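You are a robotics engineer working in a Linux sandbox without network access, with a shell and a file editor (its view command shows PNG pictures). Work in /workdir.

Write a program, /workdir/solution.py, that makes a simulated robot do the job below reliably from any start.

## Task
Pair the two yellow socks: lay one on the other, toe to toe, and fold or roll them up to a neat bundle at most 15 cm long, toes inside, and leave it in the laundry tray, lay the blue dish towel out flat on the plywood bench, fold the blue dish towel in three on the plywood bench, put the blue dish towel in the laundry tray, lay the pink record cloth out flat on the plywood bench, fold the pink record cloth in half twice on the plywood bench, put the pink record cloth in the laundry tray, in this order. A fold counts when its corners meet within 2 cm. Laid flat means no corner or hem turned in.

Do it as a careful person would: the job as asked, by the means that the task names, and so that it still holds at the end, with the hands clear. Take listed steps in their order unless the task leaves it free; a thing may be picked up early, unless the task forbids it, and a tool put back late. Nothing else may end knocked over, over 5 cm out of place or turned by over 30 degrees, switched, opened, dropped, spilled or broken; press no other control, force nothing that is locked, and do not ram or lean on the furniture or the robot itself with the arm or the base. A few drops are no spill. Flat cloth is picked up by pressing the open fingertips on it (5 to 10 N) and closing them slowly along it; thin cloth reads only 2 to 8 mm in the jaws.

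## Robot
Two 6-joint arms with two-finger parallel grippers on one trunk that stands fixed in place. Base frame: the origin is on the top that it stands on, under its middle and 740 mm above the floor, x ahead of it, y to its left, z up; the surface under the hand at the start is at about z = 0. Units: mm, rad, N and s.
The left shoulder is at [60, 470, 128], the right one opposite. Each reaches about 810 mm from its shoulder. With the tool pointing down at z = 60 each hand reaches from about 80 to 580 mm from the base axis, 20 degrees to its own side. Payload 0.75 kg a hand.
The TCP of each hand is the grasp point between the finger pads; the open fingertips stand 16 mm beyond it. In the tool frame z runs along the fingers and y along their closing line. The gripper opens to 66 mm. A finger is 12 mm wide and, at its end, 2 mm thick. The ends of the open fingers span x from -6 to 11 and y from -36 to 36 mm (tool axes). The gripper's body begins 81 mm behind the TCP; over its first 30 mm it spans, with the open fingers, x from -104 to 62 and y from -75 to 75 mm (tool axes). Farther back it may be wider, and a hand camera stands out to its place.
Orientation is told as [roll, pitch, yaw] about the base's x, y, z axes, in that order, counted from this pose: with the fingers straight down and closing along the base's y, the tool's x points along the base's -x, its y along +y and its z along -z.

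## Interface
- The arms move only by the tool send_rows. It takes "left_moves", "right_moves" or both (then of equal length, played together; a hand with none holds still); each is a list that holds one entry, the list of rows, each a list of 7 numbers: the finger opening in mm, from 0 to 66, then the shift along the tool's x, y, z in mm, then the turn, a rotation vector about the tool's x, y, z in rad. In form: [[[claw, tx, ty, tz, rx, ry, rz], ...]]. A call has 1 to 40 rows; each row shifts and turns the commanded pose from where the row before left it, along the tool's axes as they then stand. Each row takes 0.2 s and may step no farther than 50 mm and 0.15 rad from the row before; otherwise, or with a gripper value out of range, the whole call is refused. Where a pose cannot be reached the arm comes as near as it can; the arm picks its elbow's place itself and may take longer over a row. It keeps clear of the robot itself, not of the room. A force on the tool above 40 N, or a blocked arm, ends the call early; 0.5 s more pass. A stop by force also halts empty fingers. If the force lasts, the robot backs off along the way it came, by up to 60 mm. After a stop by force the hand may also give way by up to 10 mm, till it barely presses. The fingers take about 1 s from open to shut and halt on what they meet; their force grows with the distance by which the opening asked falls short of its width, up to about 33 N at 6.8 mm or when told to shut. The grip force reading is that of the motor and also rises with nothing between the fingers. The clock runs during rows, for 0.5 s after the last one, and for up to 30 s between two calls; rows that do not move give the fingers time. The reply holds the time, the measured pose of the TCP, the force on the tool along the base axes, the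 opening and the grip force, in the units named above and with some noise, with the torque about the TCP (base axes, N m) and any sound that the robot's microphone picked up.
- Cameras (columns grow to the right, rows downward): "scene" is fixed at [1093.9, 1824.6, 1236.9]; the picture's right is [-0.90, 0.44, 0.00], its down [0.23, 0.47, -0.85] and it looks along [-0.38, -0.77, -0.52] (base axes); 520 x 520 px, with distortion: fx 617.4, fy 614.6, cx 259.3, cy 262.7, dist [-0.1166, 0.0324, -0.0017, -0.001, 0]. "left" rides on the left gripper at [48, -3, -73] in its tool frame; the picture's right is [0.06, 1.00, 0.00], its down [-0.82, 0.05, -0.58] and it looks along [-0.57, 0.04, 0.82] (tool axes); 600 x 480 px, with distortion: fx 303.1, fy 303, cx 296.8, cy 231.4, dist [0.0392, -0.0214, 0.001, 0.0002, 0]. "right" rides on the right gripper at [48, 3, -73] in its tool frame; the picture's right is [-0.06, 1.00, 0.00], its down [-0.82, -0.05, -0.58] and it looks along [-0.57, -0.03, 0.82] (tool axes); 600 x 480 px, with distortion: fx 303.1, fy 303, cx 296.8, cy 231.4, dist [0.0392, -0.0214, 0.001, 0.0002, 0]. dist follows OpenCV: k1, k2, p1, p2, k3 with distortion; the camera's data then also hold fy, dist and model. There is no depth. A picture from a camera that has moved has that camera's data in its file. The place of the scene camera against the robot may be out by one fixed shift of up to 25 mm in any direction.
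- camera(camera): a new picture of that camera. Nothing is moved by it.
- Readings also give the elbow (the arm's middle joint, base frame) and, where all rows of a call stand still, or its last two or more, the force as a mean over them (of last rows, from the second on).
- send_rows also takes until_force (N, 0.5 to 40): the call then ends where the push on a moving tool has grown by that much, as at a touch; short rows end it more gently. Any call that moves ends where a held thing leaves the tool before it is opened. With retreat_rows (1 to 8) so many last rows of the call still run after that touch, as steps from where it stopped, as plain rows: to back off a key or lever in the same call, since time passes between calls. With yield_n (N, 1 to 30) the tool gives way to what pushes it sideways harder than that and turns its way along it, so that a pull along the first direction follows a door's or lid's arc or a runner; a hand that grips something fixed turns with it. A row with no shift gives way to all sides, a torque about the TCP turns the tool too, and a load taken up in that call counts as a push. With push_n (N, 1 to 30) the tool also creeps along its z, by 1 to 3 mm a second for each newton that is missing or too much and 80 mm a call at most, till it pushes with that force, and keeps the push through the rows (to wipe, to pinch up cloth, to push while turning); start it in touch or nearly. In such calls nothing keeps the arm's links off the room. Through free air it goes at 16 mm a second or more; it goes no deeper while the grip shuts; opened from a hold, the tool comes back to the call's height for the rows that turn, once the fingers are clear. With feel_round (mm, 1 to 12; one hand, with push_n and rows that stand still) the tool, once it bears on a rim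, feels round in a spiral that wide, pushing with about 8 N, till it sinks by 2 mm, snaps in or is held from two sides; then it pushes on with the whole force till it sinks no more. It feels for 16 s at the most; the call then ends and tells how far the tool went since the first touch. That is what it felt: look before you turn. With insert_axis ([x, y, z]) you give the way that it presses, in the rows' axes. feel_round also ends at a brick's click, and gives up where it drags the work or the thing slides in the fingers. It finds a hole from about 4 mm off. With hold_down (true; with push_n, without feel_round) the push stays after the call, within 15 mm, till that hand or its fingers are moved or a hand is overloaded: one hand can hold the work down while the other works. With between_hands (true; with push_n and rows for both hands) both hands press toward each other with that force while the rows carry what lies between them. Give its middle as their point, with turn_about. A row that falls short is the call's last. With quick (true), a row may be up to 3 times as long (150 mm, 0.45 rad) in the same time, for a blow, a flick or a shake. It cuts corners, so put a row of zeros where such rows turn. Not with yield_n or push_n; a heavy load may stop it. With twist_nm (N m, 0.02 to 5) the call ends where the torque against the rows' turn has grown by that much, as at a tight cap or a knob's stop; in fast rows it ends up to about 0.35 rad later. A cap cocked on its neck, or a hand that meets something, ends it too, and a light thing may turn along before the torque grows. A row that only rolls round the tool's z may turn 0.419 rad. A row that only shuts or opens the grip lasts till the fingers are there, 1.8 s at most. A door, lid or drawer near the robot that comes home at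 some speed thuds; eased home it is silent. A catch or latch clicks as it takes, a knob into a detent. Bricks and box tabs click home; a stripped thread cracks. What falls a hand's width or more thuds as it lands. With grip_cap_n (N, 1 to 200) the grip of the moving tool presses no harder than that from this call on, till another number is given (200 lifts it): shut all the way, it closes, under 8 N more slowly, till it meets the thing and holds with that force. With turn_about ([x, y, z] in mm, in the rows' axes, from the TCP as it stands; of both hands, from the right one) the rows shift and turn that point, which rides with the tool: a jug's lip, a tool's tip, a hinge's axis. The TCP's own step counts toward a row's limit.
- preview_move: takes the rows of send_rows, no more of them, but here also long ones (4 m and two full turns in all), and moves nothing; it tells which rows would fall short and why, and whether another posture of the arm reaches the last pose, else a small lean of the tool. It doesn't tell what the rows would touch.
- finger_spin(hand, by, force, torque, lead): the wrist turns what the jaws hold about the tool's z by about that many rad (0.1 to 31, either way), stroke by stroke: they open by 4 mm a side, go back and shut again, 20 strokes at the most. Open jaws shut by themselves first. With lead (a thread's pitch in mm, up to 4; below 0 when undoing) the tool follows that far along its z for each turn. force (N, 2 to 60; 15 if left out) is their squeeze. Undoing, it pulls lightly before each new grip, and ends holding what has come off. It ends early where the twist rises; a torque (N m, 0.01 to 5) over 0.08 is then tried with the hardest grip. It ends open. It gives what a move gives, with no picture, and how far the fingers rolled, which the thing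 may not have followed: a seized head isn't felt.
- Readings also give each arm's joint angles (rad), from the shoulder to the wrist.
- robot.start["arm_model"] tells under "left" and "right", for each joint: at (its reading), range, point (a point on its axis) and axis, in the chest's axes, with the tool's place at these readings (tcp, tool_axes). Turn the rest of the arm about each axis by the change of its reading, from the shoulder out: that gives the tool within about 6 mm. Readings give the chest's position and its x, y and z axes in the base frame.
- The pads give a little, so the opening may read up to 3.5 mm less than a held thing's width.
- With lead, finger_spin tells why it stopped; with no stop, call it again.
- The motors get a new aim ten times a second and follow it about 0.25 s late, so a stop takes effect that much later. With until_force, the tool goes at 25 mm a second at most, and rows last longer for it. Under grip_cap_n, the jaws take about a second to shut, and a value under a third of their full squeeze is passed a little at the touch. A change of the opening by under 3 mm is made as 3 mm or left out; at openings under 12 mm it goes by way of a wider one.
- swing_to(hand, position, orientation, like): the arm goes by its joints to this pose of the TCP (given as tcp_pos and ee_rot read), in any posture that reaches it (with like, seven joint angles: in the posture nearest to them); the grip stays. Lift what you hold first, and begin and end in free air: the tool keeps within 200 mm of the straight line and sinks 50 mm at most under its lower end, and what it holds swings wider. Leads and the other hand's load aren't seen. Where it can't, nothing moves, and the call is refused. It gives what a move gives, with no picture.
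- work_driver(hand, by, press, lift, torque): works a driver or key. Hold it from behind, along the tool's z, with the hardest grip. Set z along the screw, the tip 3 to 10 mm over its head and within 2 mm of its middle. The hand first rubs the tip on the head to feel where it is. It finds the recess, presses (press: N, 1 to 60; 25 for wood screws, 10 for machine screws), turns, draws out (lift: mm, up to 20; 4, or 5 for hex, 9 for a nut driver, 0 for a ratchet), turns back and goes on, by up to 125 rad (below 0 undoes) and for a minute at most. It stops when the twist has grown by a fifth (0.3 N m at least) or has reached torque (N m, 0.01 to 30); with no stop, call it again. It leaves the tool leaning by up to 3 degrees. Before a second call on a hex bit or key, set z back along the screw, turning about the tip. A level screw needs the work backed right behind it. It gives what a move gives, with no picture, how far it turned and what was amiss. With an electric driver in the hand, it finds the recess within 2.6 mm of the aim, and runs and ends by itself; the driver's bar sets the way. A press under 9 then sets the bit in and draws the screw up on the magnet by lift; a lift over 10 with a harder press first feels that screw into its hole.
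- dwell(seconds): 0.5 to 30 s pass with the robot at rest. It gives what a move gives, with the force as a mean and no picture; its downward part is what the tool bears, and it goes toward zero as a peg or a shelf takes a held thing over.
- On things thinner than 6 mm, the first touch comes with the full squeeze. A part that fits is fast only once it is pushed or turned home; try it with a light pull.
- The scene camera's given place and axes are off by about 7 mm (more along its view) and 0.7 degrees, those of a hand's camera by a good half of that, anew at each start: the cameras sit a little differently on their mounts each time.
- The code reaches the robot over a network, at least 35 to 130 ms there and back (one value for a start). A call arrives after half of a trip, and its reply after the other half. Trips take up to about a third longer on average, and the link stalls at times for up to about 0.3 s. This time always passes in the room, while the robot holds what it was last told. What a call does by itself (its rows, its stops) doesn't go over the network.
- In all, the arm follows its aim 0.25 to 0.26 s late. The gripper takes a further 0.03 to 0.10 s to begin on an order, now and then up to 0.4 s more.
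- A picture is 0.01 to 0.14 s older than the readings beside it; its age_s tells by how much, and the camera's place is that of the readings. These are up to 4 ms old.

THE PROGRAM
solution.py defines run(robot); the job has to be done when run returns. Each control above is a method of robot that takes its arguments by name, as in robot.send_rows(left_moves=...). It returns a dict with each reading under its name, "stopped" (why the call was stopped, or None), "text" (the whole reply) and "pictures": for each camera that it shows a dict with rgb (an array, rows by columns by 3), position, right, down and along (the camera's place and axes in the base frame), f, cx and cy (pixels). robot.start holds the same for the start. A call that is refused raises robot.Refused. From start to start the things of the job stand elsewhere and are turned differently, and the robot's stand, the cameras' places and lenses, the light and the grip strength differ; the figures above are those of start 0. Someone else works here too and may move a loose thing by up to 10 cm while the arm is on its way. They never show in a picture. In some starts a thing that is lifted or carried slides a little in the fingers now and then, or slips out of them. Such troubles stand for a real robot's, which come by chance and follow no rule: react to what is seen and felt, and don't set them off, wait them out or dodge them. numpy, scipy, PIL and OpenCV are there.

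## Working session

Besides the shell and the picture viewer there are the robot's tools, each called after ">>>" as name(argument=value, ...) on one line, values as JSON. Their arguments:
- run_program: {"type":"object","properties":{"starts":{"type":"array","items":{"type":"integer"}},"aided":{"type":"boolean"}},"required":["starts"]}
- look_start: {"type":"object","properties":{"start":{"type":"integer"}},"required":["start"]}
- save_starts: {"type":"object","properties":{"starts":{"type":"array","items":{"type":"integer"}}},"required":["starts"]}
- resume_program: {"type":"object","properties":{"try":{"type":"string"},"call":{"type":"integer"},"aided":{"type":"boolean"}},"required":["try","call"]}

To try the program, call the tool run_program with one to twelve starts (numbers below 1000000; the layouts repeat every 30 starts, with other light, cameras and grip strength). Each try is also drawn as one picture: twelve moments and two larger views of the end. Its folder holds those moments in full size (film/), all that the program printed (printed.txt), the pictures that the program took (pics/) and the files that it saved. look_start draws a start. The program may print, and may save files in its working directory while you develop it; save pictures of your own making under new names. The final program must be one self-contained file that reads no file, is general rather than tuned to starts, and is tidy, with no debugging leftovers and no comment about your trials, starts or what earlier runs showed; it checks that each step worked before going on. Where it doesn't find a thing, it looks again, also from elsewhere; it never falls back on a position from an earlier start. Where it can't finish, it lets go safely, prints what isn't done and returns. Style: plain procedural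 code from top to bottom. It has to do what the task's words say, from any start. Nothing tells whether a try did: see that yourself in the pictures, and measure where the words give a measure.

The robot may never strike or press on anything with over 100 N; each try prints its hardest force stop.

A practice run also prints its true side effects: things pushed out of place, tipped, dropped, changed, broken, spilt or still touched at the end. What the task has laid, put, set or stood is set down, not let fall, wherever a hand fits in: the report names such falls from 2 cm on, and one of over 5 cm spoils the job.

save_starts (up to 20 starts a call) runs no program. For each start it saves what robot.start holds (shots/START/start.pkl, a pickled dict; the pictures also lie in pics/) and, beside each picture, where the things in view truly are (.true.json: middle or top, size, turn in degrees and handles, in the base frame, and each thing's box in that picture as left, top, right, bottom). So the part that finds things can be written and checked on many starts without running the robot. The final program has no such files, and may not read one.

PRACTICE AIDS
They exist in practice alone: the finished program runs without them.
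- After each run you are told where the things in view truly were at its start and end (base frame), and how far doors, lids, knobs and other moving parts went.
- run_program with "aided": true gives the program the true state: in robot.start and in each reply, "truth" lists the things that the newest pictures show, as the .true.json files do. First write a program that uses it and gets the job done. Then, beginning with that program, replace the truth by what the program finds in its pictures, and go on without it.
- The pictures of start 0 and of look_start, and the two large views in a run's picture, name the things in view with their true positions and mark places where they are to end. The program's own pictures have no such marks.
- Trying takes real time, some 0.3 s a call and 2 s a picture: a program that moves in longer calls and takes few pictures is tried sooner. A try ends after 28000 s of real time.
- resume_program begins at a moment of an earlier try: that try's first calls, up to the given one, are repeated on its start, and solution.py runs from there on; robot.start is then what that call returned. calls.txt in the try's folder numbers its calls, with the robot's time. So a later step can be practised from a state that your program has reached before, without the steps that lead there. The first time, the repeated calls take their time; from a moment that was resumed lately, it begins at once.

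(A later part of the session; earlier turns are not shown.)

```bash
cd /workdir/dev; cat b_cam.py d_see.py
```

```text
# ---------------------------------------------------------------- the hand cameras

FINGER_CORNERS = np.array([[8.1, -33.5, 16], [8.1, 33.5, 16]])
FINGER_OUTLINES = [[[0, 212], [200, 150], [212, 210], [100, 480], [0, 480]],
                   [[600, 212], [380, 150], [368, 210], [465, 480], [600, 480]]]


def snap(hand):
    """A picture from a hand, with the joint angles and the camera's mount."""
    data = S['robot'].camera(camera=hand)
    trace_snap(hand, data)  #DEV
    data = data['pictures'][hand]
    tcp, axes = read_pose(hand)
    q = inverse(hand, tcp, axes)
    return dict(hand=hand, rgb=np.array(data['rgb']), q=joint_readings(hand) if q is None else q,
                lens=np.array([[data['f'], 0, data['cx']], [0, data['fy'], data['cy']], [0, 0, 1]]),
                dist=np.array(data['dist'], float), seat=axes.T @ (vec(*data['position']) - tcp),
                facing=axes.T @ np.array([data['right'], data['down'], data['along']], float).T)


def camera_pose(pic, error=None):
    """True place and axes of a picture's camera. The error: six joint offsets, mount shift, mount turn."""
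    error = S['error'][pic['hand']] if error is None else error
    tcp, axes = forward(pic['hand'], pic['q'] + error[:6])
    return tcp + axes @ (pic['seat'] + error[6:9]), axes @ rot_vec(error[9:]) @ pic['facing']


def rays(pic, pixels):
    flat = cv2.undistortPoints(np.asarray(pixels, float).reshape(-1, 1, 2), pic['lens'], pic['dist'])[:, 0]
    flat = np.c_[flat, np.ones(len(flat))]
    return flat / np.linalg.norm(flat, axis=1)[:, None]


def project(pic, points):
    """Pixels of points in the base frame; far outside the picture for points that are not in view."""
    place, axes = camera_pose(pic)
    local = (np.asarray(points, np.float32) - place.astype(np.float32)) @ axes.astype(np.float32)
    depth = np.maximum(local[..., 2], 1)
    x, y = local[..., 0] / depth, local[..., 1] / depth
    k1, k2, p1, p2, k3 = (float(v) for v in pic['dist'])
    r = np.minimum(x * x + y * y, 2.5)
    gain = 1 + r * (k1 + r * (k2 + r * k3))
    u = (x * gain + 2 * p1 * x * y + p2 * (r + 2 * x * x)) * float(pic['lens'][0, 0]) + float(pic['lens'][0, 2])
    v = (y * gain + 2 * p2 * x * y + p1 * (r + 2 * y * y)) * float(pic['lens'][1, 1]) + float(pic['lens'][1, 2])
    return np.where(r < 2.5, u, -99).astype(np.float32), np.where(r < 2.5, v, -99).astype(np.float32)


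def find_fingers(pics):
    """The corners of the open fingertips, and the pixels that the fingers leave free."""
    grey = np.sort([cv2.GaussianBlur(cv2.cvtColor(p['rgb'], cv2.COLOR_RGB2GRAY), (0, 0), 0.7) for p in pics], 0)[-2]
    free = np.full(grey.shape, 255, np.uint8)
    corners = []
    for sign, left, outline in ((1, 140, FINGER_OUTLINES[0]), (-1, 350, FINGER_OUTLINES[1])):
        window = grey[140:240, left:left + 100]
        y, x = np.nonzero(window < cv2.threshold(window, 0, 255, cv2.THRESH_OTSU)[0])
        best = np.argsort(sign * x - 1.5 * y)[-3:]
        corners.append([x[best].mean() + left, y[best].mean() + 140])
        cv2.fillPoly(free, [np.array(outline)], 0)
    return np.array(corners), free


def matched_rays(pics):
    """Pairs of rays to the same feature, for every two pictures."""
    sift = cv2.SIFT_create(1000, contrastThreshold=0.02)
    found = []
    for pic in pics:
        grey = (255 * (cv2.cvtColor(pic['rgb'], cv2.COLOR_RGB2GRAY) / 255) ** 0.6).astype(np.uint8)
        keys, marks = sift.detectAndCompute(cv2.GaussianBlur(grey, (0, 0), 0.6), S['free'][pic['hand']])
        found.append((rays(pic, [k.pt for k in keys]), np.sqrt(marks / marks.sum(1)[:, None])) if len(keys) > 9 else None)
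    pairs = []
    for i, a in enumerate(found):
        for j, b in enumerate(found[:i]):
            if a is None or b is None:
                continue
            likeness = a[1] @ b[1].T
            best = likeness.argmax(1)
            top = 1 - np.partition(likeness, -2, axis=1)[:, -2:]
            good = np.nonzero((top[:, 1] < 0.6 * top[:, 0]) & (likeness.argmax(0)[best] == np.arange(len(best))))[0]
            if len(good) >= 5:
                good = good[::1 + len(good) // 50]
                pairs.append((i, j, a[0][good], b[0][best[good]]))
    return pairs


def calibrate(pics):
    """Finds the joint offsets and camera mounts under which the pictures agree with each other."""
    corners = {}
    S['free'] = {}
    for hand in HANDS:
        corners[hand], S['free'][hand] = find_fingers([p for p in pics if p['hand'] == hand])
    pairs = matched_rays(pics)
    spread = np.r_[np.tile([0.03, 0.005, 0.005, 0.04, 0.035, 0.05] + [4] * 3 + [0.005] * 3, 2), [0.0015] * 6 * len(pics)]
    x = np.zeros(len(spread))
    for sweep in range(12):
        scale = max(0.7, 12 * 0.65 ** sweep)
        normal, slope = np.diag(1 / spread ** 2), x / spread ** 2
        cameras, chains = [], []
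        for i, pic in enumerate(pics):
            first, own = 12 * HANDS.index(pic['hand']), slice(24 + 6 * i, 30 + 6 * i)
            error = x[first:first + 12] + np.r_[x[own], np.zeros(6)]
            place, axes = camera_pose(pic, error)
            chain = np.zeros((6, len(x)))
            for k, nudge in enumerate(np.eye(12) * 1e-5):
                moved, tilted = camera_pose(pic, error + nudge)
                chain[:, first + k] = np.r_[moved - place, (tilted @ axes.T)[[2, 0, 1], [1, 2, 0]]] / 1e-5
            chain[:, own] = chain[:, first:first + 6]
            cameras.append((place, axes))
            chains.append(chain)
        for i, j, a, b in pairs:
            a, b, base = a @ cameras[i][1].T, b @ cameras[j][1].T, cameras[j][0] - cameras[i][0]
            way = unit(base)
            na, nb = np.cross(way, a), np.cross(b, way)
            size = np.sqrt((na * na + nb * nb).sum(1) + 1e-9)[:, None] / pics[i]['lens'][0, 0]
            skew = np.cross(a, b) / size
            miss = skew @ way
            shift = (skew - miss[:, None] * way) / norm(base)
            part = np.c_[-shift, np.cross(a, nb) / size, shift, np.cross(b, na) / size]
            weight = 1 / (scale * (1 + (miss / scale) ** 2)) ** 2
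            chain = np.vstack([chains[i], chains[j]])
            normal += chain.T @ (part.T @ (part * weight[:, None])) @ chain
            slope += chain.T @ (part.T @ (weight * miss))
        for n, hand in enumerate(HANDS):
            pic, mount = next(p for p in pics if p['hand'] == hand), slice(12 * n + 6, 12 * n + 12)
            miss = finger_miss(pic, corners[hand], x[mount])
            part = np.array([finger_miss(pic, corners[hand], x[mount] + d) - miss for d in np.eye(6) * 1e-5]).T / 1e-5
            normal[mount, mount] += part.T @ part
            slope[mount] += part.T @ miss
        x -= np.linalg.solve(normal, slope)
    for n, hand in enumerate(HANDS):
        S['error'][hand] = x[12 * n:12 * n + 12]
        S['aim'][hand] = where(hand)


def finger_miss(pic, corners, mount):
    seen = rays(pic, corners)
    due = (FINGER_CORNERS - pic['seat'] - mount[:3]) @ rot_vec(mount[3:]) @ pic['facing']
    return (due[:, :2] / due[:, 2:] - seen[:, :2] / seen[:, 2:]).ravel() * 200


# ---------------------------------------------------------------- seeing things on the bench

CELL = 2.0
ORIGIN = vec(-40, -600)
GRID = np.stack(np.meshgrid(np.arange(410) * CELL + ORIGIN[0], np.arange(650) * CELL + ORIGIN[1], indexing='ij'), -1)


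def cell_of(xy):
    index = np.round((np.asarray(xy)[..., :2] - ORIGIN) / CELL).astype(int)
    return np.clip(index[..., 0], 0, GRID.shape[0] - 1), np.clip(index[..., 1], 0, GRID.shape[1] - 1)


def warped(pic, height):
    """A picture as seen from above on a level plane, and how well each cell is seen."""
    u, v = project(pic, np.dstack([GRID, np.full(GRID.shape[:2], height)]))
    rgb = cv2.remap(cv2.GaussianBlur(pic['rgb'].astype(np.float32), (0, 0), 0.7), u, v, cv2.INTER_LINEAR) + 2
    room = cv2.distanceTransform(np.pad(S['free'][pic['hand']][1:-1, 1:-1], 1), cv2.DIST_L2, 3)
    place = camera_pose(pic)[0]
    far = ((GRID - place[:2]) ** 2).sum(-1) + (place[2] - height) ** 2
    return rgb, np.minimum(cv2.remap(room, u, v, cv2.INTER_LINEAR) / 25, 1) ** 2 * (300 * place[2] / far) ** 4


def learn_bench(pics):
    """Notes the tint of the bench in each camera, against which all colours are judged, and how far it reaches."""
    S['wood'] = {}
    middle = (np.abs(GRID - [350, -50]) < [200, 280]).all(-1)
    for hand in HANDS:
        views = [warped(p, 0) for p in pics if p['hand'] == hand]
        rgb = np.concatenate([view[middle & (weight > 0)] for view, weight in views])
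        S['wood'][hand] = np.median(np.log(rgb[:, ::2] / rgb[:, 1:2]), 0)
    wood = ndimage.binary_opening(top_view(pics, 'wood', 0.0)[0], iterations=5)
    hull = cv2.convexHull(np.argwhere(wood)[:, ::-1].astype(np.int32))
    S['bench'] = cv2.fillConvexPoly(np.zeros(wood.shape, np.uint8), hull, 1) > 0
    for hand in HANDS:
        S['bench'] &= np.linalg.norm(GRID - S['shoulder'][hand][:2], axis=-1) > 130


def likeness(rgb, hand, colour):
    """Above zero where the colour is seen."""
    red, blue = np.moveaxis(np.log(rgb[..., ::2] / rgb[..., 1:2]) - S['wood'][hand], -1, 0)
    if colour == 'yellow':
        score = np.minimum(-blue - 0.23, 0.45 - np.abs(red - 0.1))
    elif colour == 'blue':
        score = np.minimum(-red - 0.15, blue - 0.39)
    elif colour == 'pink':
        score = np.minimum(red + 0.6 * blue - 0.28, np.minimum(red, blue - 0.05))
    elif colour == 'wood':
        score = np.minimum(0.12 - np.abs(red), 0.14 - np.abs(blue))
    else:
        score = np.minimum(np.minimum(0.17 - np.abs(blue - 0.31), 0.16 - np.abs(red + 0.16)), rgb[..., 1] / 80 - 1)
    return np.clip(score, -0.15, 0.15)


def top_view(pics, colour, height):
    """Where on the bench the pictures show a colour, and where they show anything."""
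    total, sure = np.zeros((2, *GRID.shape[:2]))
    for pic in pics:
        rgb, weight = warped(pic, height)
        seen = weight > 0
        score, bright = likeness(rgb[seen], pic['hand'], colour), rgb[seen].max(-1)
        weight = weight[seen] * ((bright > 62) | ((bright > 28) & (score > 0.1)))
        total[seen] += weight * score
        sure[seen] += weight
    known = sure > 1e-5
    score = cv2.GaussianBlur(np.where(known, total / (sure + 1e-12), -0.05), (0, 0), 0.8)
    return ndimage.binary_opening(score > 0), known


def shape_of(mask, known):
    """The outline of a patch, counterclockwise with a point every 2 mm, and which of it is truly seen."""
    line = max(cv2.findContours(mask.astype(np.uint8), cv2.RETR_EXTERNAL, cv2.CHAIN_APPROX_NONE)[0], key=len)[:, 0, ::-1]
    line = ndimage.gaussian_filter1d(line * CELL + ORIGIN, 1.0, axis=0, mode='wrap')
    if cross(line, np.roll(line, -1, 0)).sum() < 0:
        line = line[::-1]
    closed = np.vstack([line, line[:1]])
    run = np.r_[0, np.cumsum(np.linalg.norm(np.diff(closed, axis=0), axis=1))]
    line = np.stack([np.interp(np.arange(0, run[-1], 2.0), run, closed[:, k]) for k in (0, 1)], 1)
    hidden = ndimage.binary_dilation(ndimage.binary_opening(~known & ~mask, iterations=2), iterations=4)
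    return dict(mask=mask, known=known, line=line, seen=~hidden[cell_of(line)],
                area=mask.sum() * CELL ** 2, centre=GRID[mask].mean(0))


def patches(pics, colour, height):
    """The patches of a colour on the bench, the largest first."""
    mask, known = top_view(pics, colour, height)
    mask = ndimage.binary_fill_holes(mask)
    labels, count = ndimage.label(mask)
    sizes = np.bincount(labels.ravel(), minlength=count + 1)[1:] * CELL ** 2
    shapes = [shape_of(labels == k + 1, known) for k in np.argsort(-sizes) if sizes[k] > 3000]
    return [dict(s, colour=colour, height=height, all=mask, window=40) for s in shapes if S['bench'][cell_of(s['centre'])]]


def line_through(points):
    """The middle and direction (first point toward last) of a line fit, and the largest miss."""
    middle = points.mean(0)
    way = np.linalg.svd(points - middle, full_matrices=False)[2][0]
    way = way * np.sign(way @ (points[-1] - points[0]))
    return middle, way, float(np.abs(cross(points - middle, way)).max())


def corners_of(shape):
    """The points where an outline turns sharply; the lower its flaw, the more one is like a cloth's corner."""
    line, count = shape['line'], len(shape['line'])
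    before, after = line - np.roll(line, 12, 0), np.roll(line, -12, 0) - line
    turn = np.arctan2(cross(before, after), (before * after).sum(1))
    found = []
    for i in np.nonzero((turn > 0.7) & (turn == ndimage.maximum_filter1d(turn, 25, mode='wrap')))[0]:
        (a, back, rough_a), (b, ahead, rough_b) = (line_through(line[(i + s * np.arange(4, 21)) % count]) for s in (-1, 1))
        angle = np.arctan2(cross(ahead, back), ahead @ back) % (2 * np.pi)
        meet = a + back * cross(b - a, ahead) / cross(back, ahead) if 0.3 < angle < 2.8 else line[i]
        blunt = np.linalg.norm(line - meet, axis=1).min()
        found.append(dict(at=meet if blunt < 7 else line[i], index=i, hems=(ahead, back), inward=unit(ahead + back), angle=angle,
                          flaw=abs(angle - np.pi / 2) / 0.25 + max(blunt - 3, 0) / 3 + (rough_a + rough_b) / 4))
    return found


def axis_of(shape, way):
    """Of the four directions along the smallest rectangle round an outline, the nearest to `way`."""
    slant = np.radians(cv2.minAreaRect(shape['line'].astype(np.float32))[2])
    return heading(angle_of(way) + wrap(4 * (slant - angle_of(way))) / 4)


def box_of(shape, way):
    """A four-sided fit to an outline: box[i, j] is the corner at end i along `way` and on side j across it."""
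    line, ahead = shape['line'], axis_of(shape, way)
    local = line @ np.c_[ahead, across(ahead)]
    low, high = local.min(0), local.max(0)
    local = (2 * local - low - high) / (high - low)
    sides = {}
    for axis in (0, 1):
        for end in (0, 1):
            on_side = (np.abs(local[:, 1 - axis]) < 0.72) & (local[:, axis] * (2 * end - 1) > 0)
            fit = cv2.fitLine(line[on_side].astype(np.float32), cv2.DIST_L1, 0, 0.01, 0.01).ravel().astype(float)
            sides[axis, end] = fit[2:], fit[:2]
    box = np.zeros((2, 2, 2))
    for i, j in np.ndindex(2, 2):
        (a, u), (b, v) = sides[0, i], sides[1, j]
        box[i, j] = a + u * cross(b - a, v) / cross(u, v)
    return box


def boxed(shape, box):
    """A patch whose outline is taken to be just its box."""
    corners = box.reshape(4, 2)[[0, 2, 3, 1]]
    inside = np.all([cross(b - a, GRID - a) > 0 for a, b in zip(corners, np.roll(corners, -1, 0))], 0)
    return dict(shape, all=inside, window=85)


def dent(shape, at):
    """How far a patch falls short of a place."""
    return 0.0 if shape['mask'][cell_of(at)] else np.linalg.norm(shape['line'] - at, axis=1).min()


def sides_of(box):
    """The two lengths and the two widths of a box."""
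    return np.linalg.norm(box[1] - box[0], axis=1), np.linalg.norm(box[:, 1] - box[:, 0], axis=1)


def size_of(shape):
    """The width and the length of the smallest rectangle round an outline."""
    return np.sort(cv2.minAreaRect(shape['line'].astype(np.float32))[1])


def drift(shape, pic, at):
    """How far a picture shows the outline near a place from where it was; None if it is not there any more."""
    mask, known = top_view([pic], shape['colour'], shape['height'])
    mask = ndimage.binary_fill_holes(mask)
    i, j = cell_of(at)
    new, old = (np.pad((2.0 * m - 1) * k, size)[i:i + 2 * size + 1, j:j + 2 * size + 1].astype(np.float32)
                for m, k, size in ((mask, known, shape['window']), (shape['all'], 1, shape['window'] + 13)))
    shifts = np.stack(np.mgrid[13:-14:-1, 13:-14:-1], -1) * CELL
    fit = cv2.matchTemplate(old, new, cv2.TM_CCORR) / max(np.abs(new).sum(), 1) - 1e-4 * (shifts ** 2).sum(-1)
    best = shifts[np.unravel_index(fit.argmax(), fit.shape)]
    log('    drift', pic['hand'], best, round(float(fit.max()), 2))  #DEV
    return best if fit.max() > 0.75 and norm(best) < 22 else None


def part_at(mask, seed):
    """The connected part of a mask that covers most of a region."""
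    labels = ndimage.label(mask)[0]
    return labels == np.bincount(labels[seed], minlength=2)[1:].argmax() + 1


def corner_gap(pic, shape, corner, inward):
    """How far apart a close picture shows the corners of the layers at a corner of a folded cloth.

    Hems show as fine lines, so the top layer is what lies free of lines round the middle.
    """
    grey = np.log(pic['rgb'].sum(-1) + 6.0)
    xx, yy, xy = (ndimage.gaussian_filter(grey, 1.3, order) for order in ((0, 2), (2, 0), (1, 1)))
    local = np.stack(np.mgrid[-25:115, -60:61], -1).astype(float)
    middle = (np.abs(local - [100, 0]) < 20).all(-1)
    u, v = project(pic, np.dstack([corner + local @ np.array([inward, across(inward)]), np.full(middle.shape, shape['height'])]))
    lines = cv2.remap(cv2.GaussianBlur(np.abs(xx + yy) + np.hypot(xx - yy, 2 * xy), (0, 0), 1.5), u, v, cv2.INTER_LINEAR)
    rgb = cv2.remap(cv2.GaussianBlur(pic['rgb'].astype(np.float32), (0, 0), 1.2), u, v, cv2.INTER_LINEAR) + 2
    cloth = part_at(ndimage.binary_opening((likeness(rgb, pic['hand'], shape['colour']) > 0) & (rgb.max(-1) > 45)), middle)
    top = part_at(ndimage.binary_opening(cloth & (lines < 2.1 * np.median(lines[middle])), iterations=3), middle)
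    if not top.any():
        return np.inf
    tips = np.array([part[(part @ heading(slant)).argmin()] for part, slant in
                     ((local[top] - [7, 0], 0), (local[cloth], -0.55), (local[cloth], 0.55))])
    D['cg'] = rgb, cloth, top, tips  #DEV
    return np.linalg.norm(tips[:, None] - tips, axis=-1).max()


def right_edge(pics, x):
    """How far to the right the bench reaches about so far ahead."""
    wood = ndimage.binary_closing(top_view(pics, 'wood', 0.0)[0], iterations=2)
    (first, last), (_, inside) = cell_of([[x - 140, 0], [x + 140, -500]])
    runs = np.argmin(wood[first:last, inside::-1], axis=1)
    if (runs > 5).sum() < 20:
        raise GiveUp('the edge of the bench is not to be seen')
    return GRID[0, inside, 1] - (np.median(runs[runs > 5]) - 0.5) * CELL


# ---------------------------------------------------------------- the tray

TRAY_SIZE, TRAY_FLOOR, TRAY_RIM = vec(350, 320), 4.0, 35.0


def beyond_rim(points, tray):
    """How far places lie outside a tray's rim; below zero inside it."""
    return (np.abs((points - tray['centre']) @ np.c_[tray['out'], tray['side']]) - TRAY_SIZE / 2).max(-1)


def fit_tray(pics):
    """Where an outline of the tray's size best parts white from wood; None if it fits nowhere.

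    Of the tray's axes, `out` runs away from the robot and `side` to its left.
    """
    white = top_view(pics, 'white', TRAY_RIM)[0].astype(np.float32) - top_view(pics, 'wood', TRAY_RIM)[0]
    around = np.stack(np.mgrid[-125:126, -125:126], -1) * CELL
    best, most = None, 0.45
    for yaw in np.radians(np.arange(-30, 31)):
        tray = dict(centre=vec(0, 0), out=heading(yaw), side=across(heading(yaw)))
        gap = beyond_rim(around, tray)
        ring = -np.sign(gap) * np.maximum(22 - np.abs(gap), 0)
        fit = cv2.filter2D(white, -1, (ring / np.abs(ring).sum()).astype(np.float32), borderType=cv2.BORDER_CONSTANT)
        if fit.max() > most:
            best, most = dict(tray, centre=GRID[np.unravel_index(fit.argmax(), fit.shape)]), fit.max()
    log('RES tray', best and (best['centre'], np.degrees(angle_of(best['out'])).round()), round(float(most), 2), truth('laundry')['centre'], truth('laundry')['yaw'])  #DEV
    return best


def in_tray(out, side):
    return S['tray']['centre'] + out * S['tray']['out'] + side * S['tray']['side']


def tray_edge():
    """How far to the left the bench is free of the tray."""
    return min(in_tray(end * TRAY_SIZE[0] / 2, -TRAY_SIZE[1] / 2)[1] for end in (-1, 1))
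```

```bash
cd /workdir/dev; cat f_sock.py; cat tl.py; cat x7.py
```

```text
# ---------------------------------------------------------------- the socks

SOCK_DEPTH, PAIR_DEPTH, SOCK_HEIGHT = 40.0, 46.0, 5.0
NEAR_LANE, FAR_LANE = 175.0, 390.0


def find_socks(pics):
    """The socks, told apart even where they just touch; one patch only where they overlap."""
    found = find('yellow', pics, SOCK_HEIGHT, 2)
    if sum(s['area'] for s in found) < 30000 and len(found) == 1:
        found = find('yellow', survey(), SOCK_HEIGHT, 2)
    whole = found[0]
    room = ndimage.distance_transform_edt(whole['mask']) * CELL
    for waist in range(6, 34, 3) if len(found) == 1 and whole['area'] > 33000 else ():
        labels, count = ndimage.label(room > waist)
        cores = 1 + np.argsort(-np.bincount(labels.ravel())[1:])[:2]
        if count > 1 and (labels == cores[1]).sum() > 30:
            first, second = (ndimage.distance_transform_edt(labels != k) for k in cores)
            return [{**whole, **shape_of(whole['mask'] & part, whole['known'])} for part in (first <= second, first > second)]
    return found


def ends_of(shape):
    """By hand, the end of a long thing on its side and the way from there into the thing; None for a heap."""
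    line, body = shape['line'], GRID[shape['mask']]
    tips = [shape['centre']]
    for turn in range(3):
        tips.append(line[np.linalg.norm(line - tips[-1], axis=1).argmax()])
    if norm(tips[-1] - tips[-2]) < 260:
        return None
    ends = []
    for tip in sorted(tips[-2:], key=lambda p: -p[1]):
        near = body[np.linalg.norm(body - tip, axis=1) < 140]
        inward = unit(near.mean(0) - tip)
        for turn in range(3):
            along = near @ inward - (near @ inward).min()
            first, second = (near[np.abs(along - depth) < 18].mean(0) for depth in (36, 80))
            inward = unit(second - first)
        ends.append((first - (first @ inward - (near @ inward).min()) * inward, inward))
    return dict(zip(HANDS, ends))


def deep_in(end, depth):
    return end[0] + depth * end[1], end[1]


def bend_of(shape):
    """The middle of a flat sock at its heel, and the way in which the heel juts out."""
    ends = ends_of(shape)
    normal = across(unit(ends['left'][0] - ends['right'][0]))
    off = (shape['line'] - ends['left'][0]) @ normal
    heel = np.abs(off).argmax()
    bulge = normal * np.sign(off[heel])
    return shape['line'][off * np.sign(off[heel]) > abs(off[heel]) - 6].mean(0) - 40 * bulge, bulge


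def lies_across(sock):
    """Whether a sock lies stretched out from left to right."""
    ends = ends_of(sock)
    return bool(ends) and ends['left'][0][1] - ends['right'][0][1] > 265 and 18000 < sock['area'] < 34000


def is_flat(sock, slack=0.0):
    """Whether a sock lies stretched out from left to right, with no twist in it."""
    if not lies_across(sock) or sock['area'] < 23500 - 500 * slack:
        return False
    room = ndimage.distance_transform_edt(sock['mask']) * CELL
    labels = ndimage.label(room > 25 - slack)[0]
    cores = [set(labels[np.linalg.norm(GRID - deep_in(end, 55)[0], axis=-1) < 25]) - {0} for end in ends_of(sock).values()]
    return bool(cores[0] & cores[1])


def ribbing(pic, end):
    """How clearly a picture shows lengthwise ribs, about 8 mm apart, near the end of a sock."""
    steps = np.arange(-32, 32) * 0.8
    along, over = np.meshgrid(*[np.fft.fftfreq(64, 0.8)] * 2, indexing='ij')
    ribs = (np.abs(np.hypot(along, over) - 0.125) < 0.03) & (np.abs(along) < 0.7 * np.abs(over))
    peaks = []
    for depth in (18, 32):
        flat = end[0] + (depth + steps[:, None, None]) * end[1] + steps[None, :, None] * across(end[1])
        u, v = project(pic, np.dstack([flat, np.full((64, 64), SOCK_HEIGHT)]))
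        rgb = cv2.remap(pic['rgb'].astype(np.float32), u, v, cv2.INTER_LINEAR) + 2
        grey = np.log(rgb[..., :2].sum(-1))
        inside = ndimage.binary_erosion(likeness(cv2.GaussianBlur(rgb, (0, 0), 2), pic['hand'], 'yellow') > 0, iterations=3)
        fine = np.clip(grey - cv2.GaussianBlur(grey, (0, 0), 3), -0.05, 0.05) * inside
        peaks.append(np.abs(np.fft.fft2(fine * np.outer(np.hanning(64), np.hanning(64))))[ribs].max())
    return max(peaks)


def toe_hand(sock):
    """The hand on whose side the toe lies: the other end shows the ribs of the cuff."""
    ends = ends_of(sock)
    views = stances({h: deep_in(end, 25) for h, end in ends.items()}, dict.fromkeys(HANDS, 0.0))
    ribs = {pic['hand']: ribbing(pic, ends[pic['hand']]) for pic in look({h: backed(p, 150) for h, p in views.items()})}
    t = min(D['truth']['yellow sock'], key=lambda t: norm(xy(t['centre']) - sock['centre']))  #DEV
    log('RES ribs', {h: round(float(v), 1) for h, v in ribs.items()}, 'true toe', min(HANDS, key=lambda h: norm(ends[h][0] - xy(t['own_corners'][0]))))  #DEV
    return min(ribs, key=ribs.get)


def cuff_of(sock):
    """The end of a sock that shows the ribs of the cuff, however it lies; None if none does."""
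    if ends_of(sock):
        return ends_of(sock)[other(toe_hand(sock))]
    pic, line = look_at(sock['centre'])[0], sock['line']
    ends = np.array([(line[i], across(unit(line[(i + 8) % len(line)] - line[i - 8]))) for i in range(0, len(line), 5)])
    ribs = ndimage.uniform_filter1d([ribbing(pic, end) for end in ends], 5, mode='wrap')
    at, inward = ndimage.uniform_filter1d(ends, 5, axis=0, mode='wrap')[ribs.argmax()]
    log('RES cuff', at, inward, ribs.max().round(1), np.median(ribs).round(1))  #DEV
    return (at, unit(inward)) if ribs.max() > 8.5 else None


def move_sock(sock, goals, bulge, z):
    """Lifts a sock by both ends and lays them on the goals, turning it over if its heel should jut the other way."""
    ends = ends_of(sock)
    over = np.pi * np.sign(bulge[0]) * (bend_of(sock)[1] @ bulge < 0)
    turns = {h: wrap(angle_of(goals[h][1]) - angle_of(ends[h][1])) - SIDE[h] * over for h in HANDS}
    grips = {h: off_rim(deep_in(ends[h], SOCK_DEPTH), 58) for h in HANDS}
    if None in grips.values():
        trail_sock(sock, FAR_LANE, 'left')
        return False
    if not take(sock, grips, turns, 58, top=15):
        return False
    depths = {h: norm(grips[h][0] - ends[h][0]) for h in HANDS}
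    places = {h: moved_to(h, deep_in(goals[h], depths[h])[0], z, turns[h]) for h in HANDS}

    def stage(off, height):
        return {h: raised(shifted(p, off * bulge), z + height) for h, p in places.items()}
    legs = [{**stage(off, height), 'speed': 150} for off, height in ((85, 100), (50, 55), (8, 16))]
    if not set_down(hoist(stage(100, 140)) + [{'rows': 2}] + legs, places, 34):
        return False
    stroke({h: deep_in(goals[h], depths[h] + 15) for h in HANDS}, z)
    return True


def trail_sock(sock, lane, side, shun=None):
    """Draws a sock out along a lane toward a hand's side: by its cuff, or by a tip away from the places to shun."""
    cuff = cuff_of(sock) if shun is None else None
    grip = cuff and off_rim(deep_in(cuff, SOCK_DEPTH))
    if not grip or min(effort(h, grip) for h in HANDS) == np.inf:
        grip = best_tip(sock, HANDS, shun or ())[1]
    hand = 'left' if effort('left', grip) < 2 else handier(grip)
    goal = vec(lane, SIDE[side] * (min(215, tray_edge() - 40) if hand == side else 145))
    trail(sock, hand, grip, goal, vec(0, 385 * SIDE[side]), 315)
    return goal


def gap_between(a, b):
    """How far each cell of the second patch lies from the first."""
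    return ndimage.distance_transform_edt(~a['mask'])[b['mask']] * CELL


def stack_socks(pics):
    """Lays one sock flat in the middle of the bench and the other on it, toe to toe; returns the pair and its toe side."""
    toe, last, slack = None, vec(0, 0), 0.0
    for attempt in attempts(24):
        socks = sorted(find_socks(pics), key=lambda s: (is_flat(s, slack) and s['centre'][0] > NEAR_LANE + 60, s['centre'][0]))
        base, second = socks[-1], socks[0]
        shun = [last] if attempt % 4 == 3 else None
        note(f"socks {[(int(s['area']), is_flat(s, slack), s['centre'].round(0).tolist()) for s in socks]} toe {toe}", 'sock')  #DEV
        if len(socks) == 1:
            lane = FAR_LANE if base['line'][:, 0].min() < NEAR_LANE + 30 else NEAR_LANE
            toe, last = None, trail_sock(base, lane, 'left', [last])
        elif not is_flat(base, slack):
            toe, last, slack = None, trail_sock(base, FAR_LANE, 'left', shun), slack + 2
        else:
            toe = toe or toe_hand(base)
            ends, (bend, bulge) = ends_of(base), bend_of(base)
            middle = (ends['left'][0] + ends['right'][0]) / 2
            turn = wrap(np.pi / 2 - angle_of(ends['left'][0] - ends['right'][0]))
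            goal = vec(FAR_LANE - 40 * np.sign(bulge[0]), min(40 * SIDE[toe], tray_edge() - 225))
            if norm(goal - middle) + 100 * abs(turn) > (60 if gap_between(base, second).min() > 30 else 25):
                goals = {h: (goal + turned(at - middle, turn), turned(inward, turn)) for h, (at, inward) in ends.items()}
                toe = toe if move_sock(base, goals, turned(bulge, turn), 8) else None
            elif not lies_across(second) or toe_hand(second) != toe:
                last = trail_sock(second, NEAR_LANE, other(toe), shun)
            elif move_sock(second, ends, bulge, 12):
                pair = find('yellow', overview(), 8.0)[0]
                note(f"paired {pair['area']} {base['area']} {(gap_between(base, pair) > 22).sum() * 4}", 'sock')  #DEV
                if lies_on(pair, base):
                    return pair, toe
                toe = None
        pics = overview(60)
    raise GiveUp('the socks do not lie on each other')


def lies_on(pair, base):
    """Whether two socks together cover little more than the lower one did."""
    return ends_of(pair) is not None and (gap_between(base, pair) > 22).sum() * CELL ** 2 < 600


def fold_socks(pair, toe):
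    """Folds the feet onto the legs and the cuffs over the feet; returns the bundle, or what came of it."""
    for attempt in range(4):
        ends = ends_of(pair)
        if not ends:
            break
        grip, cuff = deep_in(ends[toe], PAIR_DEPTH), ends[other(toe)][0]
        leg = unit(cuff - bend_of(pair)[0])
        turn = wrap(angle_of(leg) - angle_of(grip[1]))
        if take(pair, {toe: grip}, {toe: turn}, 64, 15, 4.0):
            flip({toe: moved_to(toe, cuff - (PAIR_DEPTH + 40) * leg, 20, turn)}, 40)
        pair = find('yellow', overview(), 14.0)[0]
        note(f"foot folded {size_of(pair)}", 'sock')  #DEV
    for attempt in range(4):
        width, length = size_of(pair)
        if not (width < 125 and 175 < length < 255):
            break
        grip, behind = end_grip(pair, -leg, PAIR_DEPTH)
        hand = other(toe)
        if take(pair, {hand: grip}, {hand: 0.0}, 64, 25, 4.0):
            goal = grip[0] + (behind - PAIR_DEPTH + 18) * grip[1]
            if flip({hand: moved_to(hand, goal, 28)}, 40):
                stroke({hand: (goal - 18 * grip[1], -grip[1])}, 30)
        pair = find('yellow', overview(), 22.0)[0]
        note(f"bundle {size_of(pair)}", 'sock')  #DEV
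    return pair


def is_bundle(shape):
    width, length = size_of(shape)
    return width < 122 and length < 140 and np.linalg.norm(shape['line'][:, None] - shape['line'], axis=-1).max() < 152


def pair_socks(pics):
    """Makes a bundle of the socks and puts it in the tray; begins anew where a step comes out badly."""
    for attempt in attempts(6):
        pair, toe = stack_socks(pics)
        bundle = fold_socks(pair, toe)
        if is_bundle(bundle):
            bundle = put_in_tray(bundle, 85, 92, 15.0, 50)
            note(f"in tray {size_of(bundle)} {beyond_rim(bundle['line'], S['tray']).max():.0f}", 'sock')  #DEV
            if is_bundle(bundle) and lies_in_tray(bundle):
                return
        pics = survey()
    raise GiveUp('the socks do not stay in a bundle')
"""timeline: tl.py RUN [starts]"""
import re,glob,sys,numpy as np,ast
for d in sorted(glob.glob('/workdir/runs/%s_start*'%sys.argv[1]),key=lambda d:int(d.split('start')[1])):
    if len(sys.argv)>2 and d.split('start')[1] not in sys.argv[2].split(','): continue
    L=[l for l in open(d+'/log.txt') if l.startswith('RES')]; print('\n==',d.split('_')[-1]); fl=[]
    for l in L:
        w=l.split(); m=re.search(r'view (\d+) t (\S+) (\[\[.*?\]\]) open (\S+) top (\S+)',l)
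        if w[1]=='flatten':
            fl.append((w[4],m.group(2) if m else '?')); continue
        if w[1] in ('skew','fold','size','over','scooped','laid','done','gaveup','crashed','pulled','lost','overhang','gripped','gap','landed','elbow','bundle','unreachable'):
            if fl: print('  flat t=%s..%s'%(fl[0][1],fl[-1][1]),' '.join(f[0][1:] if f[0][0]=='0' else f[0] for f in fl)); fl=[]
            if not m: print('   ',l[4:90].strip()); continue
            c=np.array(ast.literal_eval(m.group(3))); n=np.linalg.norm; c2=c[:,:2]
            sp=max(n(a-b) for a in c2 for b in c2)
            head=re.sub(r'array|\.0|\s+(?=\s)','',l[4:].split(' view')[0]).split(' sides')[0]
            if w[1]=='fold': head='fold'
            if w[1]=='laid': continue
            pr=sorted((n(c2[i]-c2[j]),i,j) for i in range(4) for j in range(i))
            if w[1]=='skew' or (w[1]=='fold' and sp>340): info='diag %.0f sides %s z %s'%(pr[-1][0]-pr[-2][0],[int(p[0]) for p in pr[:4]],c[:,2].tolist())
            elif sp<100: info='SPREAD %.0f %s'%(sp,str((c-np.r_[c2.mean(0).round(),0]).astype(int).tolist()).replace(' ',''))
            elif pr[1][0]<70: info='pairs '+' '.join(str((c2[i]-c2[j]).tolist()).replace(' ','') for _,i,j in pr[:2])+' z %s'%c[:,2].tolist()
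            else: info=str(c.tolist()).replace(' ','')
            print('   ',head[:48],'| v'+m.group(1),'t'+m.group(2).split('.')[0],info,'top',m.group(5)[:-2])
    if fl: print('  flat t=%s..%s'%(fl[0][1],fl[-1][1]),' '.join(f[0][1:] if f[0][0]=='0' else f[0] for f in fl))
def main(robot):
    s, pics = setup(robot); log('RES', s)
    import sys
    if 'pink' in sys.argv:
        sh = find('pink', overview())[0]
        for w in (1, -1): fold_in_half(sh, vec(w, 0))
        is_folded(sh, ((0, 0), (500, 500)), [vec(x, y) for x in (-1, 1) for y in (1, -1)], np.inf); bend_elbow('right')
    if 'blue' in sys.argv:
        sh = find('blue', overview())[0]; fold_towel(sh, vec(1, 0), 1000)
    if 'edge' in sys.argv:
        sh = find('pink', look_at(vec(400, -440)))[0]; real = overhang
        def oh(shape, locate, way, goal):
            try: return real(shape, locate, way, goal)
            except GiveUp: return shape, (vec(380, -550), vec(0, 1))
        globals()['overhang'] = oh; fold_over(sh, vec(-1, 0))
        def ft(p): pass
        globals()['find_tray'] = ft; f0 = find
        S['tray'] = dict(S['tray'], out=vec(1, 0), side=vec(0, 1))
        lift_into_tray(sh, vec(-1, 1))
```

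```bash
cd /workdir/dev; cat f3.py; python3 f3.py 038 039 040 041 | cut -c1-200; grep -h "RES tray" ../runs/041_start*/log.txt | awk '{print $0}' | cut -c1-120 | tail -14; cat x_common.py
```

```text
"""f3.py RUN: ridge pinches of the first fold"""
import re,glob,sys,numpy as np,ast
def cs(l):
    m=re.search(r'view (\d+) t (\S+) (\[\[.*?\]\]) open (\S+) top (\S+)',l); return m and np.array(ast.literal_eval(m.group(3)))
def hands(l): return {m[0]:np.array(m[1].split(),float) for m in re.findall(r'\| ([lr]) \[([^\]]*)\]',l)}
for R in sys.argv[1:]:
  for d in sorted(glob.glob('/workdir/runs/%s_start*'%R),key=lambda d:int(d.split('start')[1])):
    L=open(d+'/log.txt').read().split('\n'); flat=None; last=None
    for i,l in enumerate(L):
        w=l.split()
        if not l.startswith('RES'): continue
        if w[1] in('skew','flatten'): flat=cs(l); np_=0
        if w[1]=='pinch' and w[2]=='44.0' and flat is not None:
            np_+=1
            if np_==1: pr=hands(L[i-2]); pin=l
        if w[1]=='fold' and flat is not None and 'here {' in l: held=cs(l); here=l.split('here')[1].split('view')[0]; bx=np.array(ast.literal_eval(l.split('fold ')[1].split(' here')[0]))
        if w[1]=='size' and flat is not None and 'off' in l:
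            c0=flat; c=cs(l); flat=None
            if max(np.linalg.norm(a-b) for a in c0 for b in c0)>420 or len(pr)<2: continue
            m=c0.mean(0); o=[]; dr=[np.array(x.replace(',',' ').split(),float) for x in re.findall(r'\[([^\]]*)\]',here)]
            info=re.findall(r"z=(\S+) F=(\S+) -> (\S+)/\S+ lean=\S+.*?roll=([-\d.]+)",pin)
            for k,h in enumerate('lr'):
                n,f=[[j for j in range(4) if (c0[j,0]>m[0])==far and (c0[j,1]>m[1])==(h=='l')][0] for far in (0,1)]
                mid=(c0[n]+c0[f])/2; bm=bx[(bx[:,1]>m[1])==(h=='l')].mean(0)
                hemnear=c[:,0].mean()<370; dx=(c[f,0]-c[n,0])*(1 if hemnear else -1)
                o.append('%s box%+3.0f drift%+3.0f hand%+3.0f F%4.1f op%s roll%5s in %2.0f/%2.0f near-far%+3.0f dy%+3.0f'%(h,bm[0]-mid[0],dr[k][0],pr[h][0]-mid[0],float(info[k][1]),info[k][2],info[k][3][:-1],held[n,0]-c0[n,0],c0[f,0]-held[f,0],dx,c[f,1]-c[n,1]))
            print(d[-12:].replace('_start',':'),'N' if hemnear else 'F',np_,' | '.join(o))
039:183 N 3 l box -0 drift +2 hand +2 F12.0 op2.0 roll 0.02 in 56/-4 near-far+16 dy+64 | r box -0 drift +0 hand +2 F15.5 op0.0 roll 0.00 in 135/-13 near-far-116 dy+76
039:183 N 1 l box -4 drift +0 hand -4 F12.4 op1.7 roll 0.02 in 53/-2 near-far -5 dy -1 | r box -0 drift -2 hand -2 F14.4 op2.0 roll 0.01 in 55/-4 near-far -4 dy +0
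039:186 N 1 l box-10 drift -2 hand-10 F17.8 op1.9 roll 0.00 in 65/-16 near-far -4 dy-13 | r box-14 drift +2 hand-10 F16.9 op2.1 roll 0.00 in 54/21 near-far +1 dy-10
039:188 N 1 l box -2 drift +2 hand +6 F15.2 op2.1 roll 0.00 in 55/ 8 near-far+20 dy+15 | r box +2 drift +0 hand -2 F13.7 op2.3 roll 0.00 in 70/-12 near-far +2 dy+13
039:190 N 1 l box +4 drift +0 hand -2 F14.1 op2.2 roll 0.00 in 45/ 0 near-far+16 dy-25 | r box +2 drift +0 hand +6 F13.0 op2.1 roll 0.00 in 53/14 near-far+18 dy-11
039:191 N 1 l box -1 drift -2 hand -2 F15.7 op1.3 roll 0.00 in 58/-9 near-far +3 dy +3 | r box -1 drift +2 hand +2 F13.1 op2.0 roll 0.00 in 63/-6 near-far+52 dy+50
039:199 N 1 l box -8 drift +0 hand -6 F17.7 op1.9 roll 0.00 in 48/-6 near-far +0 dy+13 | r box -6 drift +0 hand -3 F16.3 op1.9 roll 0.00 in 45/-1 near-far-10 dy +7
039:200 N 1 l box -4 drift +0 hand -4 F15.6 op2.0 roll 0.00 in 56/-5 near-far +2 dy -6 | r box -8 drift +0 hand -2 F15.9 op1.8 roll 0.00 in 57/-11 near-far -6 dy -3
039:201 N 1 l box +4 drift -2 hand +4 F13.5 op2.2 roll 0.00 in 59/-8 near-far +0 dy +6 | r box -0 drift +0 hand +2 F15.1 op1.9 roll 0.00 in 62/-9 near-far -1 dy +6
039:202 N 1 l box -3 drift -2 hand +4 F17.1 op2.0 roll 0.00 in 58/-11 near-far +1 dy -3 | r box -4 drift +0 hand -6 F15.4 op2.0 roll 0.00 in 56/-4 near-far +2 dy -6
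039:203 N 1 l box -1 drift +0 hand +2 F14.5 op1.9 roll-0.02 in 65/23 near-far+20 dy+18 | r box +0 drift +0 hand +0 F16.3 op1.9 roll 0.00 in 61/ 1 near-far -5 dy +6
041:213 N 1 l box -4 drift -2 hand -4 F15.7 op2.1 roll 0.00 in 53/-6 near-far -2 dy-15 | r box +2 drift -2 hand +2 F12.6 op1.8 roll 0.02 in 59/ 7 near-far+15 dy-13
041:216 N 1 l box -6 drift -2 hand -7 F14.5 op2.1 roll 0.00 in 61/13 near-far +5 dy+13 | r box -8 drift -2 hand -6 F15.1 op1.8 roll 0.00 in 60/-5 near-far -3 dy+13
041:216 N 1 l box -6 drift -2 hand -8 F14.8 op1.8 roll 0.00 in 57/-1 near-far +5 dy +4 | r box -3 drift -2 hand -4 F14.2 op2.1 roll 0.00 in 62/-12 near-far +3 dy +3
041:218 N 1 l box +2 drift +0 hand +6 F15.7 op1.9 roll 0.00 in 57/ 7 near-far+30 dy -8 | r box -0 drift +0 hand +0 F14.4 op2.2 roll 0.00 in 63/16 near-far+26 dy-12
041:218 N 1 l box +6 drift +0 hand+10 F14.9 op1.9 roll 0.00 in 67/23 near-far+24 dy+18 | r box +1 drift +0 hand +6 F16.4 op1.9 roll 0.00 in 62/-8 near-far +3 dy +9
041:220 N 1 l box -2 drift -2 hand -4 F15.0 op1.8 roll 0.00 in 56/ 0 near-far -1 dy +5 | r box -2 drift +0 hand +3 F15.5 op1.8 roll 0.02 in 59/-8 near-far +0 dy +8
041:221 F 1 l box -4 drift +0 hand -4 F16.6 op2.2 roll 0.00 in 20/59 near-far+22 dy -8 | r box-14 drift +2 hand-10 F12.0 op2.0 roll 0.00 in 11/62 near-far+20 dy -9
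041:221 F 1 l box -2 drift +0 hand -2 F15.0 op1.9 roll 0.00 in  7/57 near-far+21 dy +1 | r box-13 drift +0 hand-10 F13.0 op2.2 roll 0.00 in 17/69 near-far+17 dy -6
041:224 F 1 l box -2 drift +0 hand -4 F13.8 op1.8 roll 0.00 in -1/59 near-far +1 dy-11 | r box +1 drift +4 hand +6 F15.6 op2.1 roll 0.00 in -10/65 near-far -2 dy-29
041:224 F 2 l box +5 drift -2 hand +2 F16.2 op0.0 roll 0.00 in 10/72 near-far+28 dy +0 | r box -8 drift +4 hand -3 F16.2 op2.1 roll 0.00 in -16/61 near-far-16 dy-14
041:226 N 1 l box +4 drift -2 hand +2 F15.1 op2.1 roll 0.00 in 55/-3 near-far +4 dy +8 | r box -4 drift +0 hand -4 F13.5 op2.1 roll 0.00 in 58/-9 near-far -2 dy +6
041:229 F 2 l box -6 drift +2 hand -5 F13.9 op0.0 roll 0.00 in  2/55 near-far +4 dy-16 | r box -4 drift +0 hand -1 F12.5 op2.0 roll 0.00 in -11/77 near-far+14 dy -8
041:229 F 1 l box -7 drift +0 hand -6 F14.1 op2.0 roll-0.02 in -13/56 near-far +1 dy +3 | r box -5 drift +0 hand -4 F14.1 op2.0 roll 0.00 in -10/54 near-far +0 dy +3
RES tray (array([414., 448.]), np.float64(-9.0)) 0.77 [415.0, 445.0, 18.0] 80.0
RES tray (array([416., 446.]), np.float64(-9.0)) 0.83 [415.0, 445.0, 18.0] 80.0
RES tray (array([420., 452.]), np.float64(-10.0)) 0.77 [418.0, 450.0, 18.0] 80.0
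RES tray (array([464., 426.]), np.float64(-5.0)) 0.76 [458.0, 423.0, 18.0] 85.0
RES tray (array([502., 406.]), np.float64(-7.0)) 0.73 [498.0, 415.0, 18.0] 84.0
RES tray (array([502., 408.]), np.float64(-7.0)) 0.76 [498.0, 415.0, 18.0] 84.0
RES tray (array([332.,  40.]), np.float64(0.0)) 0.87 [333.0, 42.0, 18.0] 91.0
RES tray (array([496., 402.]), np.float64(-8.0)) 0.79 [491.0, 409.0, 18.0] 83.0
RES tray (array([468., 444.]), np.float64(4.0)) 0.82 [468.0, 443.0, 18.0] 93.0
RES tray (array([470., 444.]), np.float64(4.0)) 0.86 [468.0, 443.0, 18.0] 93.0
RES tray (array([472., 450.]), np.float64(3.0)) 0.85 [469.0, 449.0, 18.0] 93.0
RES tray (array([452., 410.]), np.float64(5.0)) 0.91 [462.0, 408.0, 18.0] 95.0
RES tray (array([452., 412.]), np.float64(5.0)) 0.82 [462.0, 408.0, 18.0] 95.0
RES tray (array([328.,  36.]), np.float64(0.0)) 0.79 [334.0, 34.0, 18.0] 90.0

import traceback
TUNE = dict(back=45, tries=2, more=1)
RNG = np.random.default_rng(int(time.time() * 1000) % 100000)
def probe(tag, grips, top):
    if top or not grips or not D['truth']: return
    snap(list(grips)[0]); allc = np.array([c for n, v in D['truth'].items() if 'cloth' in n or 'towel' in n for t in v for c in t['own_corners']])
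    out = []
    for h, (at, inward) in grips.items():
        d = allc[:, :2] - at; near = np.argsort(np.linalg.norm(d + 50 * inward, axis=1))[:2]
        out.append(h[0] + ' ' + ' '.join(f"({-d[k] @ inward:.0f},{d[k] @ across(inward):.0f},{allc[k, 2]:.0f})" for k in near if norm(d[k] + 50 * inward) < 70))
    log('RES probe', tag, *out)
def run(robot):
    try: main(robot)
    except Exception: log(traceback.format_exc()); log('RES crashed', traceback.format_exc().split('\n')[-2]); print('crashed, see log')
    log('RES end wall', time.strftime('%H:%M:%S'))
def setup(robot):
    begin(robot); keep_truth(robot.start)
    pics = survey(); calibrate(pics); learn_bench(pics); keep('survey', pics); find_tray(pics)
    return int(np.argmin([norm(vec(*c) - xy(truth('laundry')['centre'])) for c in REF])), pics
def corners(name): return np.array(truth(name)['own_corners'])
def xy(t): return vec(*t[:2])
def state(h): return f"{S['last'][h+'_opening']}/{S['last'][h+'_gripper_force']}"
def note(tag, name):
    log('RES', tag, 'view', len(D['pics']), 't', S['last']['time_s'], *[f"{np.array(t['own_corners']).astype(int).tolist()} open {t['lies_open']} top {t['top_z']} size {t.get('size')}" for n, v in D['truth'].items() if name in n for t in v])
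def judge(tag, shape):
    box = box_of(shape, vec(1, 0)); c = box.reshape(4, 2)
    off = [(xy(p) - min(c, key=lambda q: norm(q - xy(p)))).round(0).astype(int).tolist() for p in corners(shape['colour'])]
    note(f"{tag} sides {np.array(sides_of(box)).round(0).tolist()} off {off}", shape['colour'])
def dump(h, p, goal, z=50):
    T = stance(h, p, bearing(h, p)); travel({h: raised(T, 110)}); sweep_up({h: T}, {h: vec(0, 0)}, 60, 40, 0, 7)
    carry({h: pose(p, 260, S['aim'][h][3]), 'speed': 400}, {h: pose(goal, 300, 0), 'speed': 400}, {h: pose(goal, z, 0), 'speed': 300}); let_go([h], 60)
def clear_socks():
    for t in list(D['truth']['yellow sock']):
        p = (xy(t['neck']) + xy(t['own_corners'][1])) / 2 if t['lies_open'] > 0.9 else xy(t['centre']); dump('left', p, in_tray(85, 90))
def restore(robot):
    import base64
    key = min(STATE, key=lambda k: norm(STATE[k][1] - vec(*robot.start['left_tcp_pos'], *robot.start['right_tcp_pos'])) + abs(STATE[k][2] - robot.start['time_s']))
    old, D['truth'], D['n0'], pics = pickle.loads(base64.b64decode(STATE[key][0])); log('RES restored', key, 'wall', time.strftime('%H:%M:%S'))
    for p in pics: p['rgb'] = cv2.imdecode(p['rgb'], 1)
    S.clear(); S.update(old); S.update(robot=robot, last=robot.start)
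    f = np.full((480, 600), 255, np.uint8)
    for o in FINGER_OUTLINES: cv2.fillPoly(f, [np.array(o)], 0)
    S['free'] = dict(left=f, right=f); return key, pics
def peek(tag, hands=HANDS):
    for h in hands:
        D['k'] = D.get('k', 0) + 1
        im = np.ascontiguousarray(snap(h)['rgb'][60:330, 130:460, ::-1])
        cv2.putText(im, f"{tag} {h[0]} {state(h)} z{where(h)[2]:.0f}", (3, 14), 0, 0.5, (0, 0, 255), 1); cv2.imwrite(f"p{D['k']:03d}.png", im)
```

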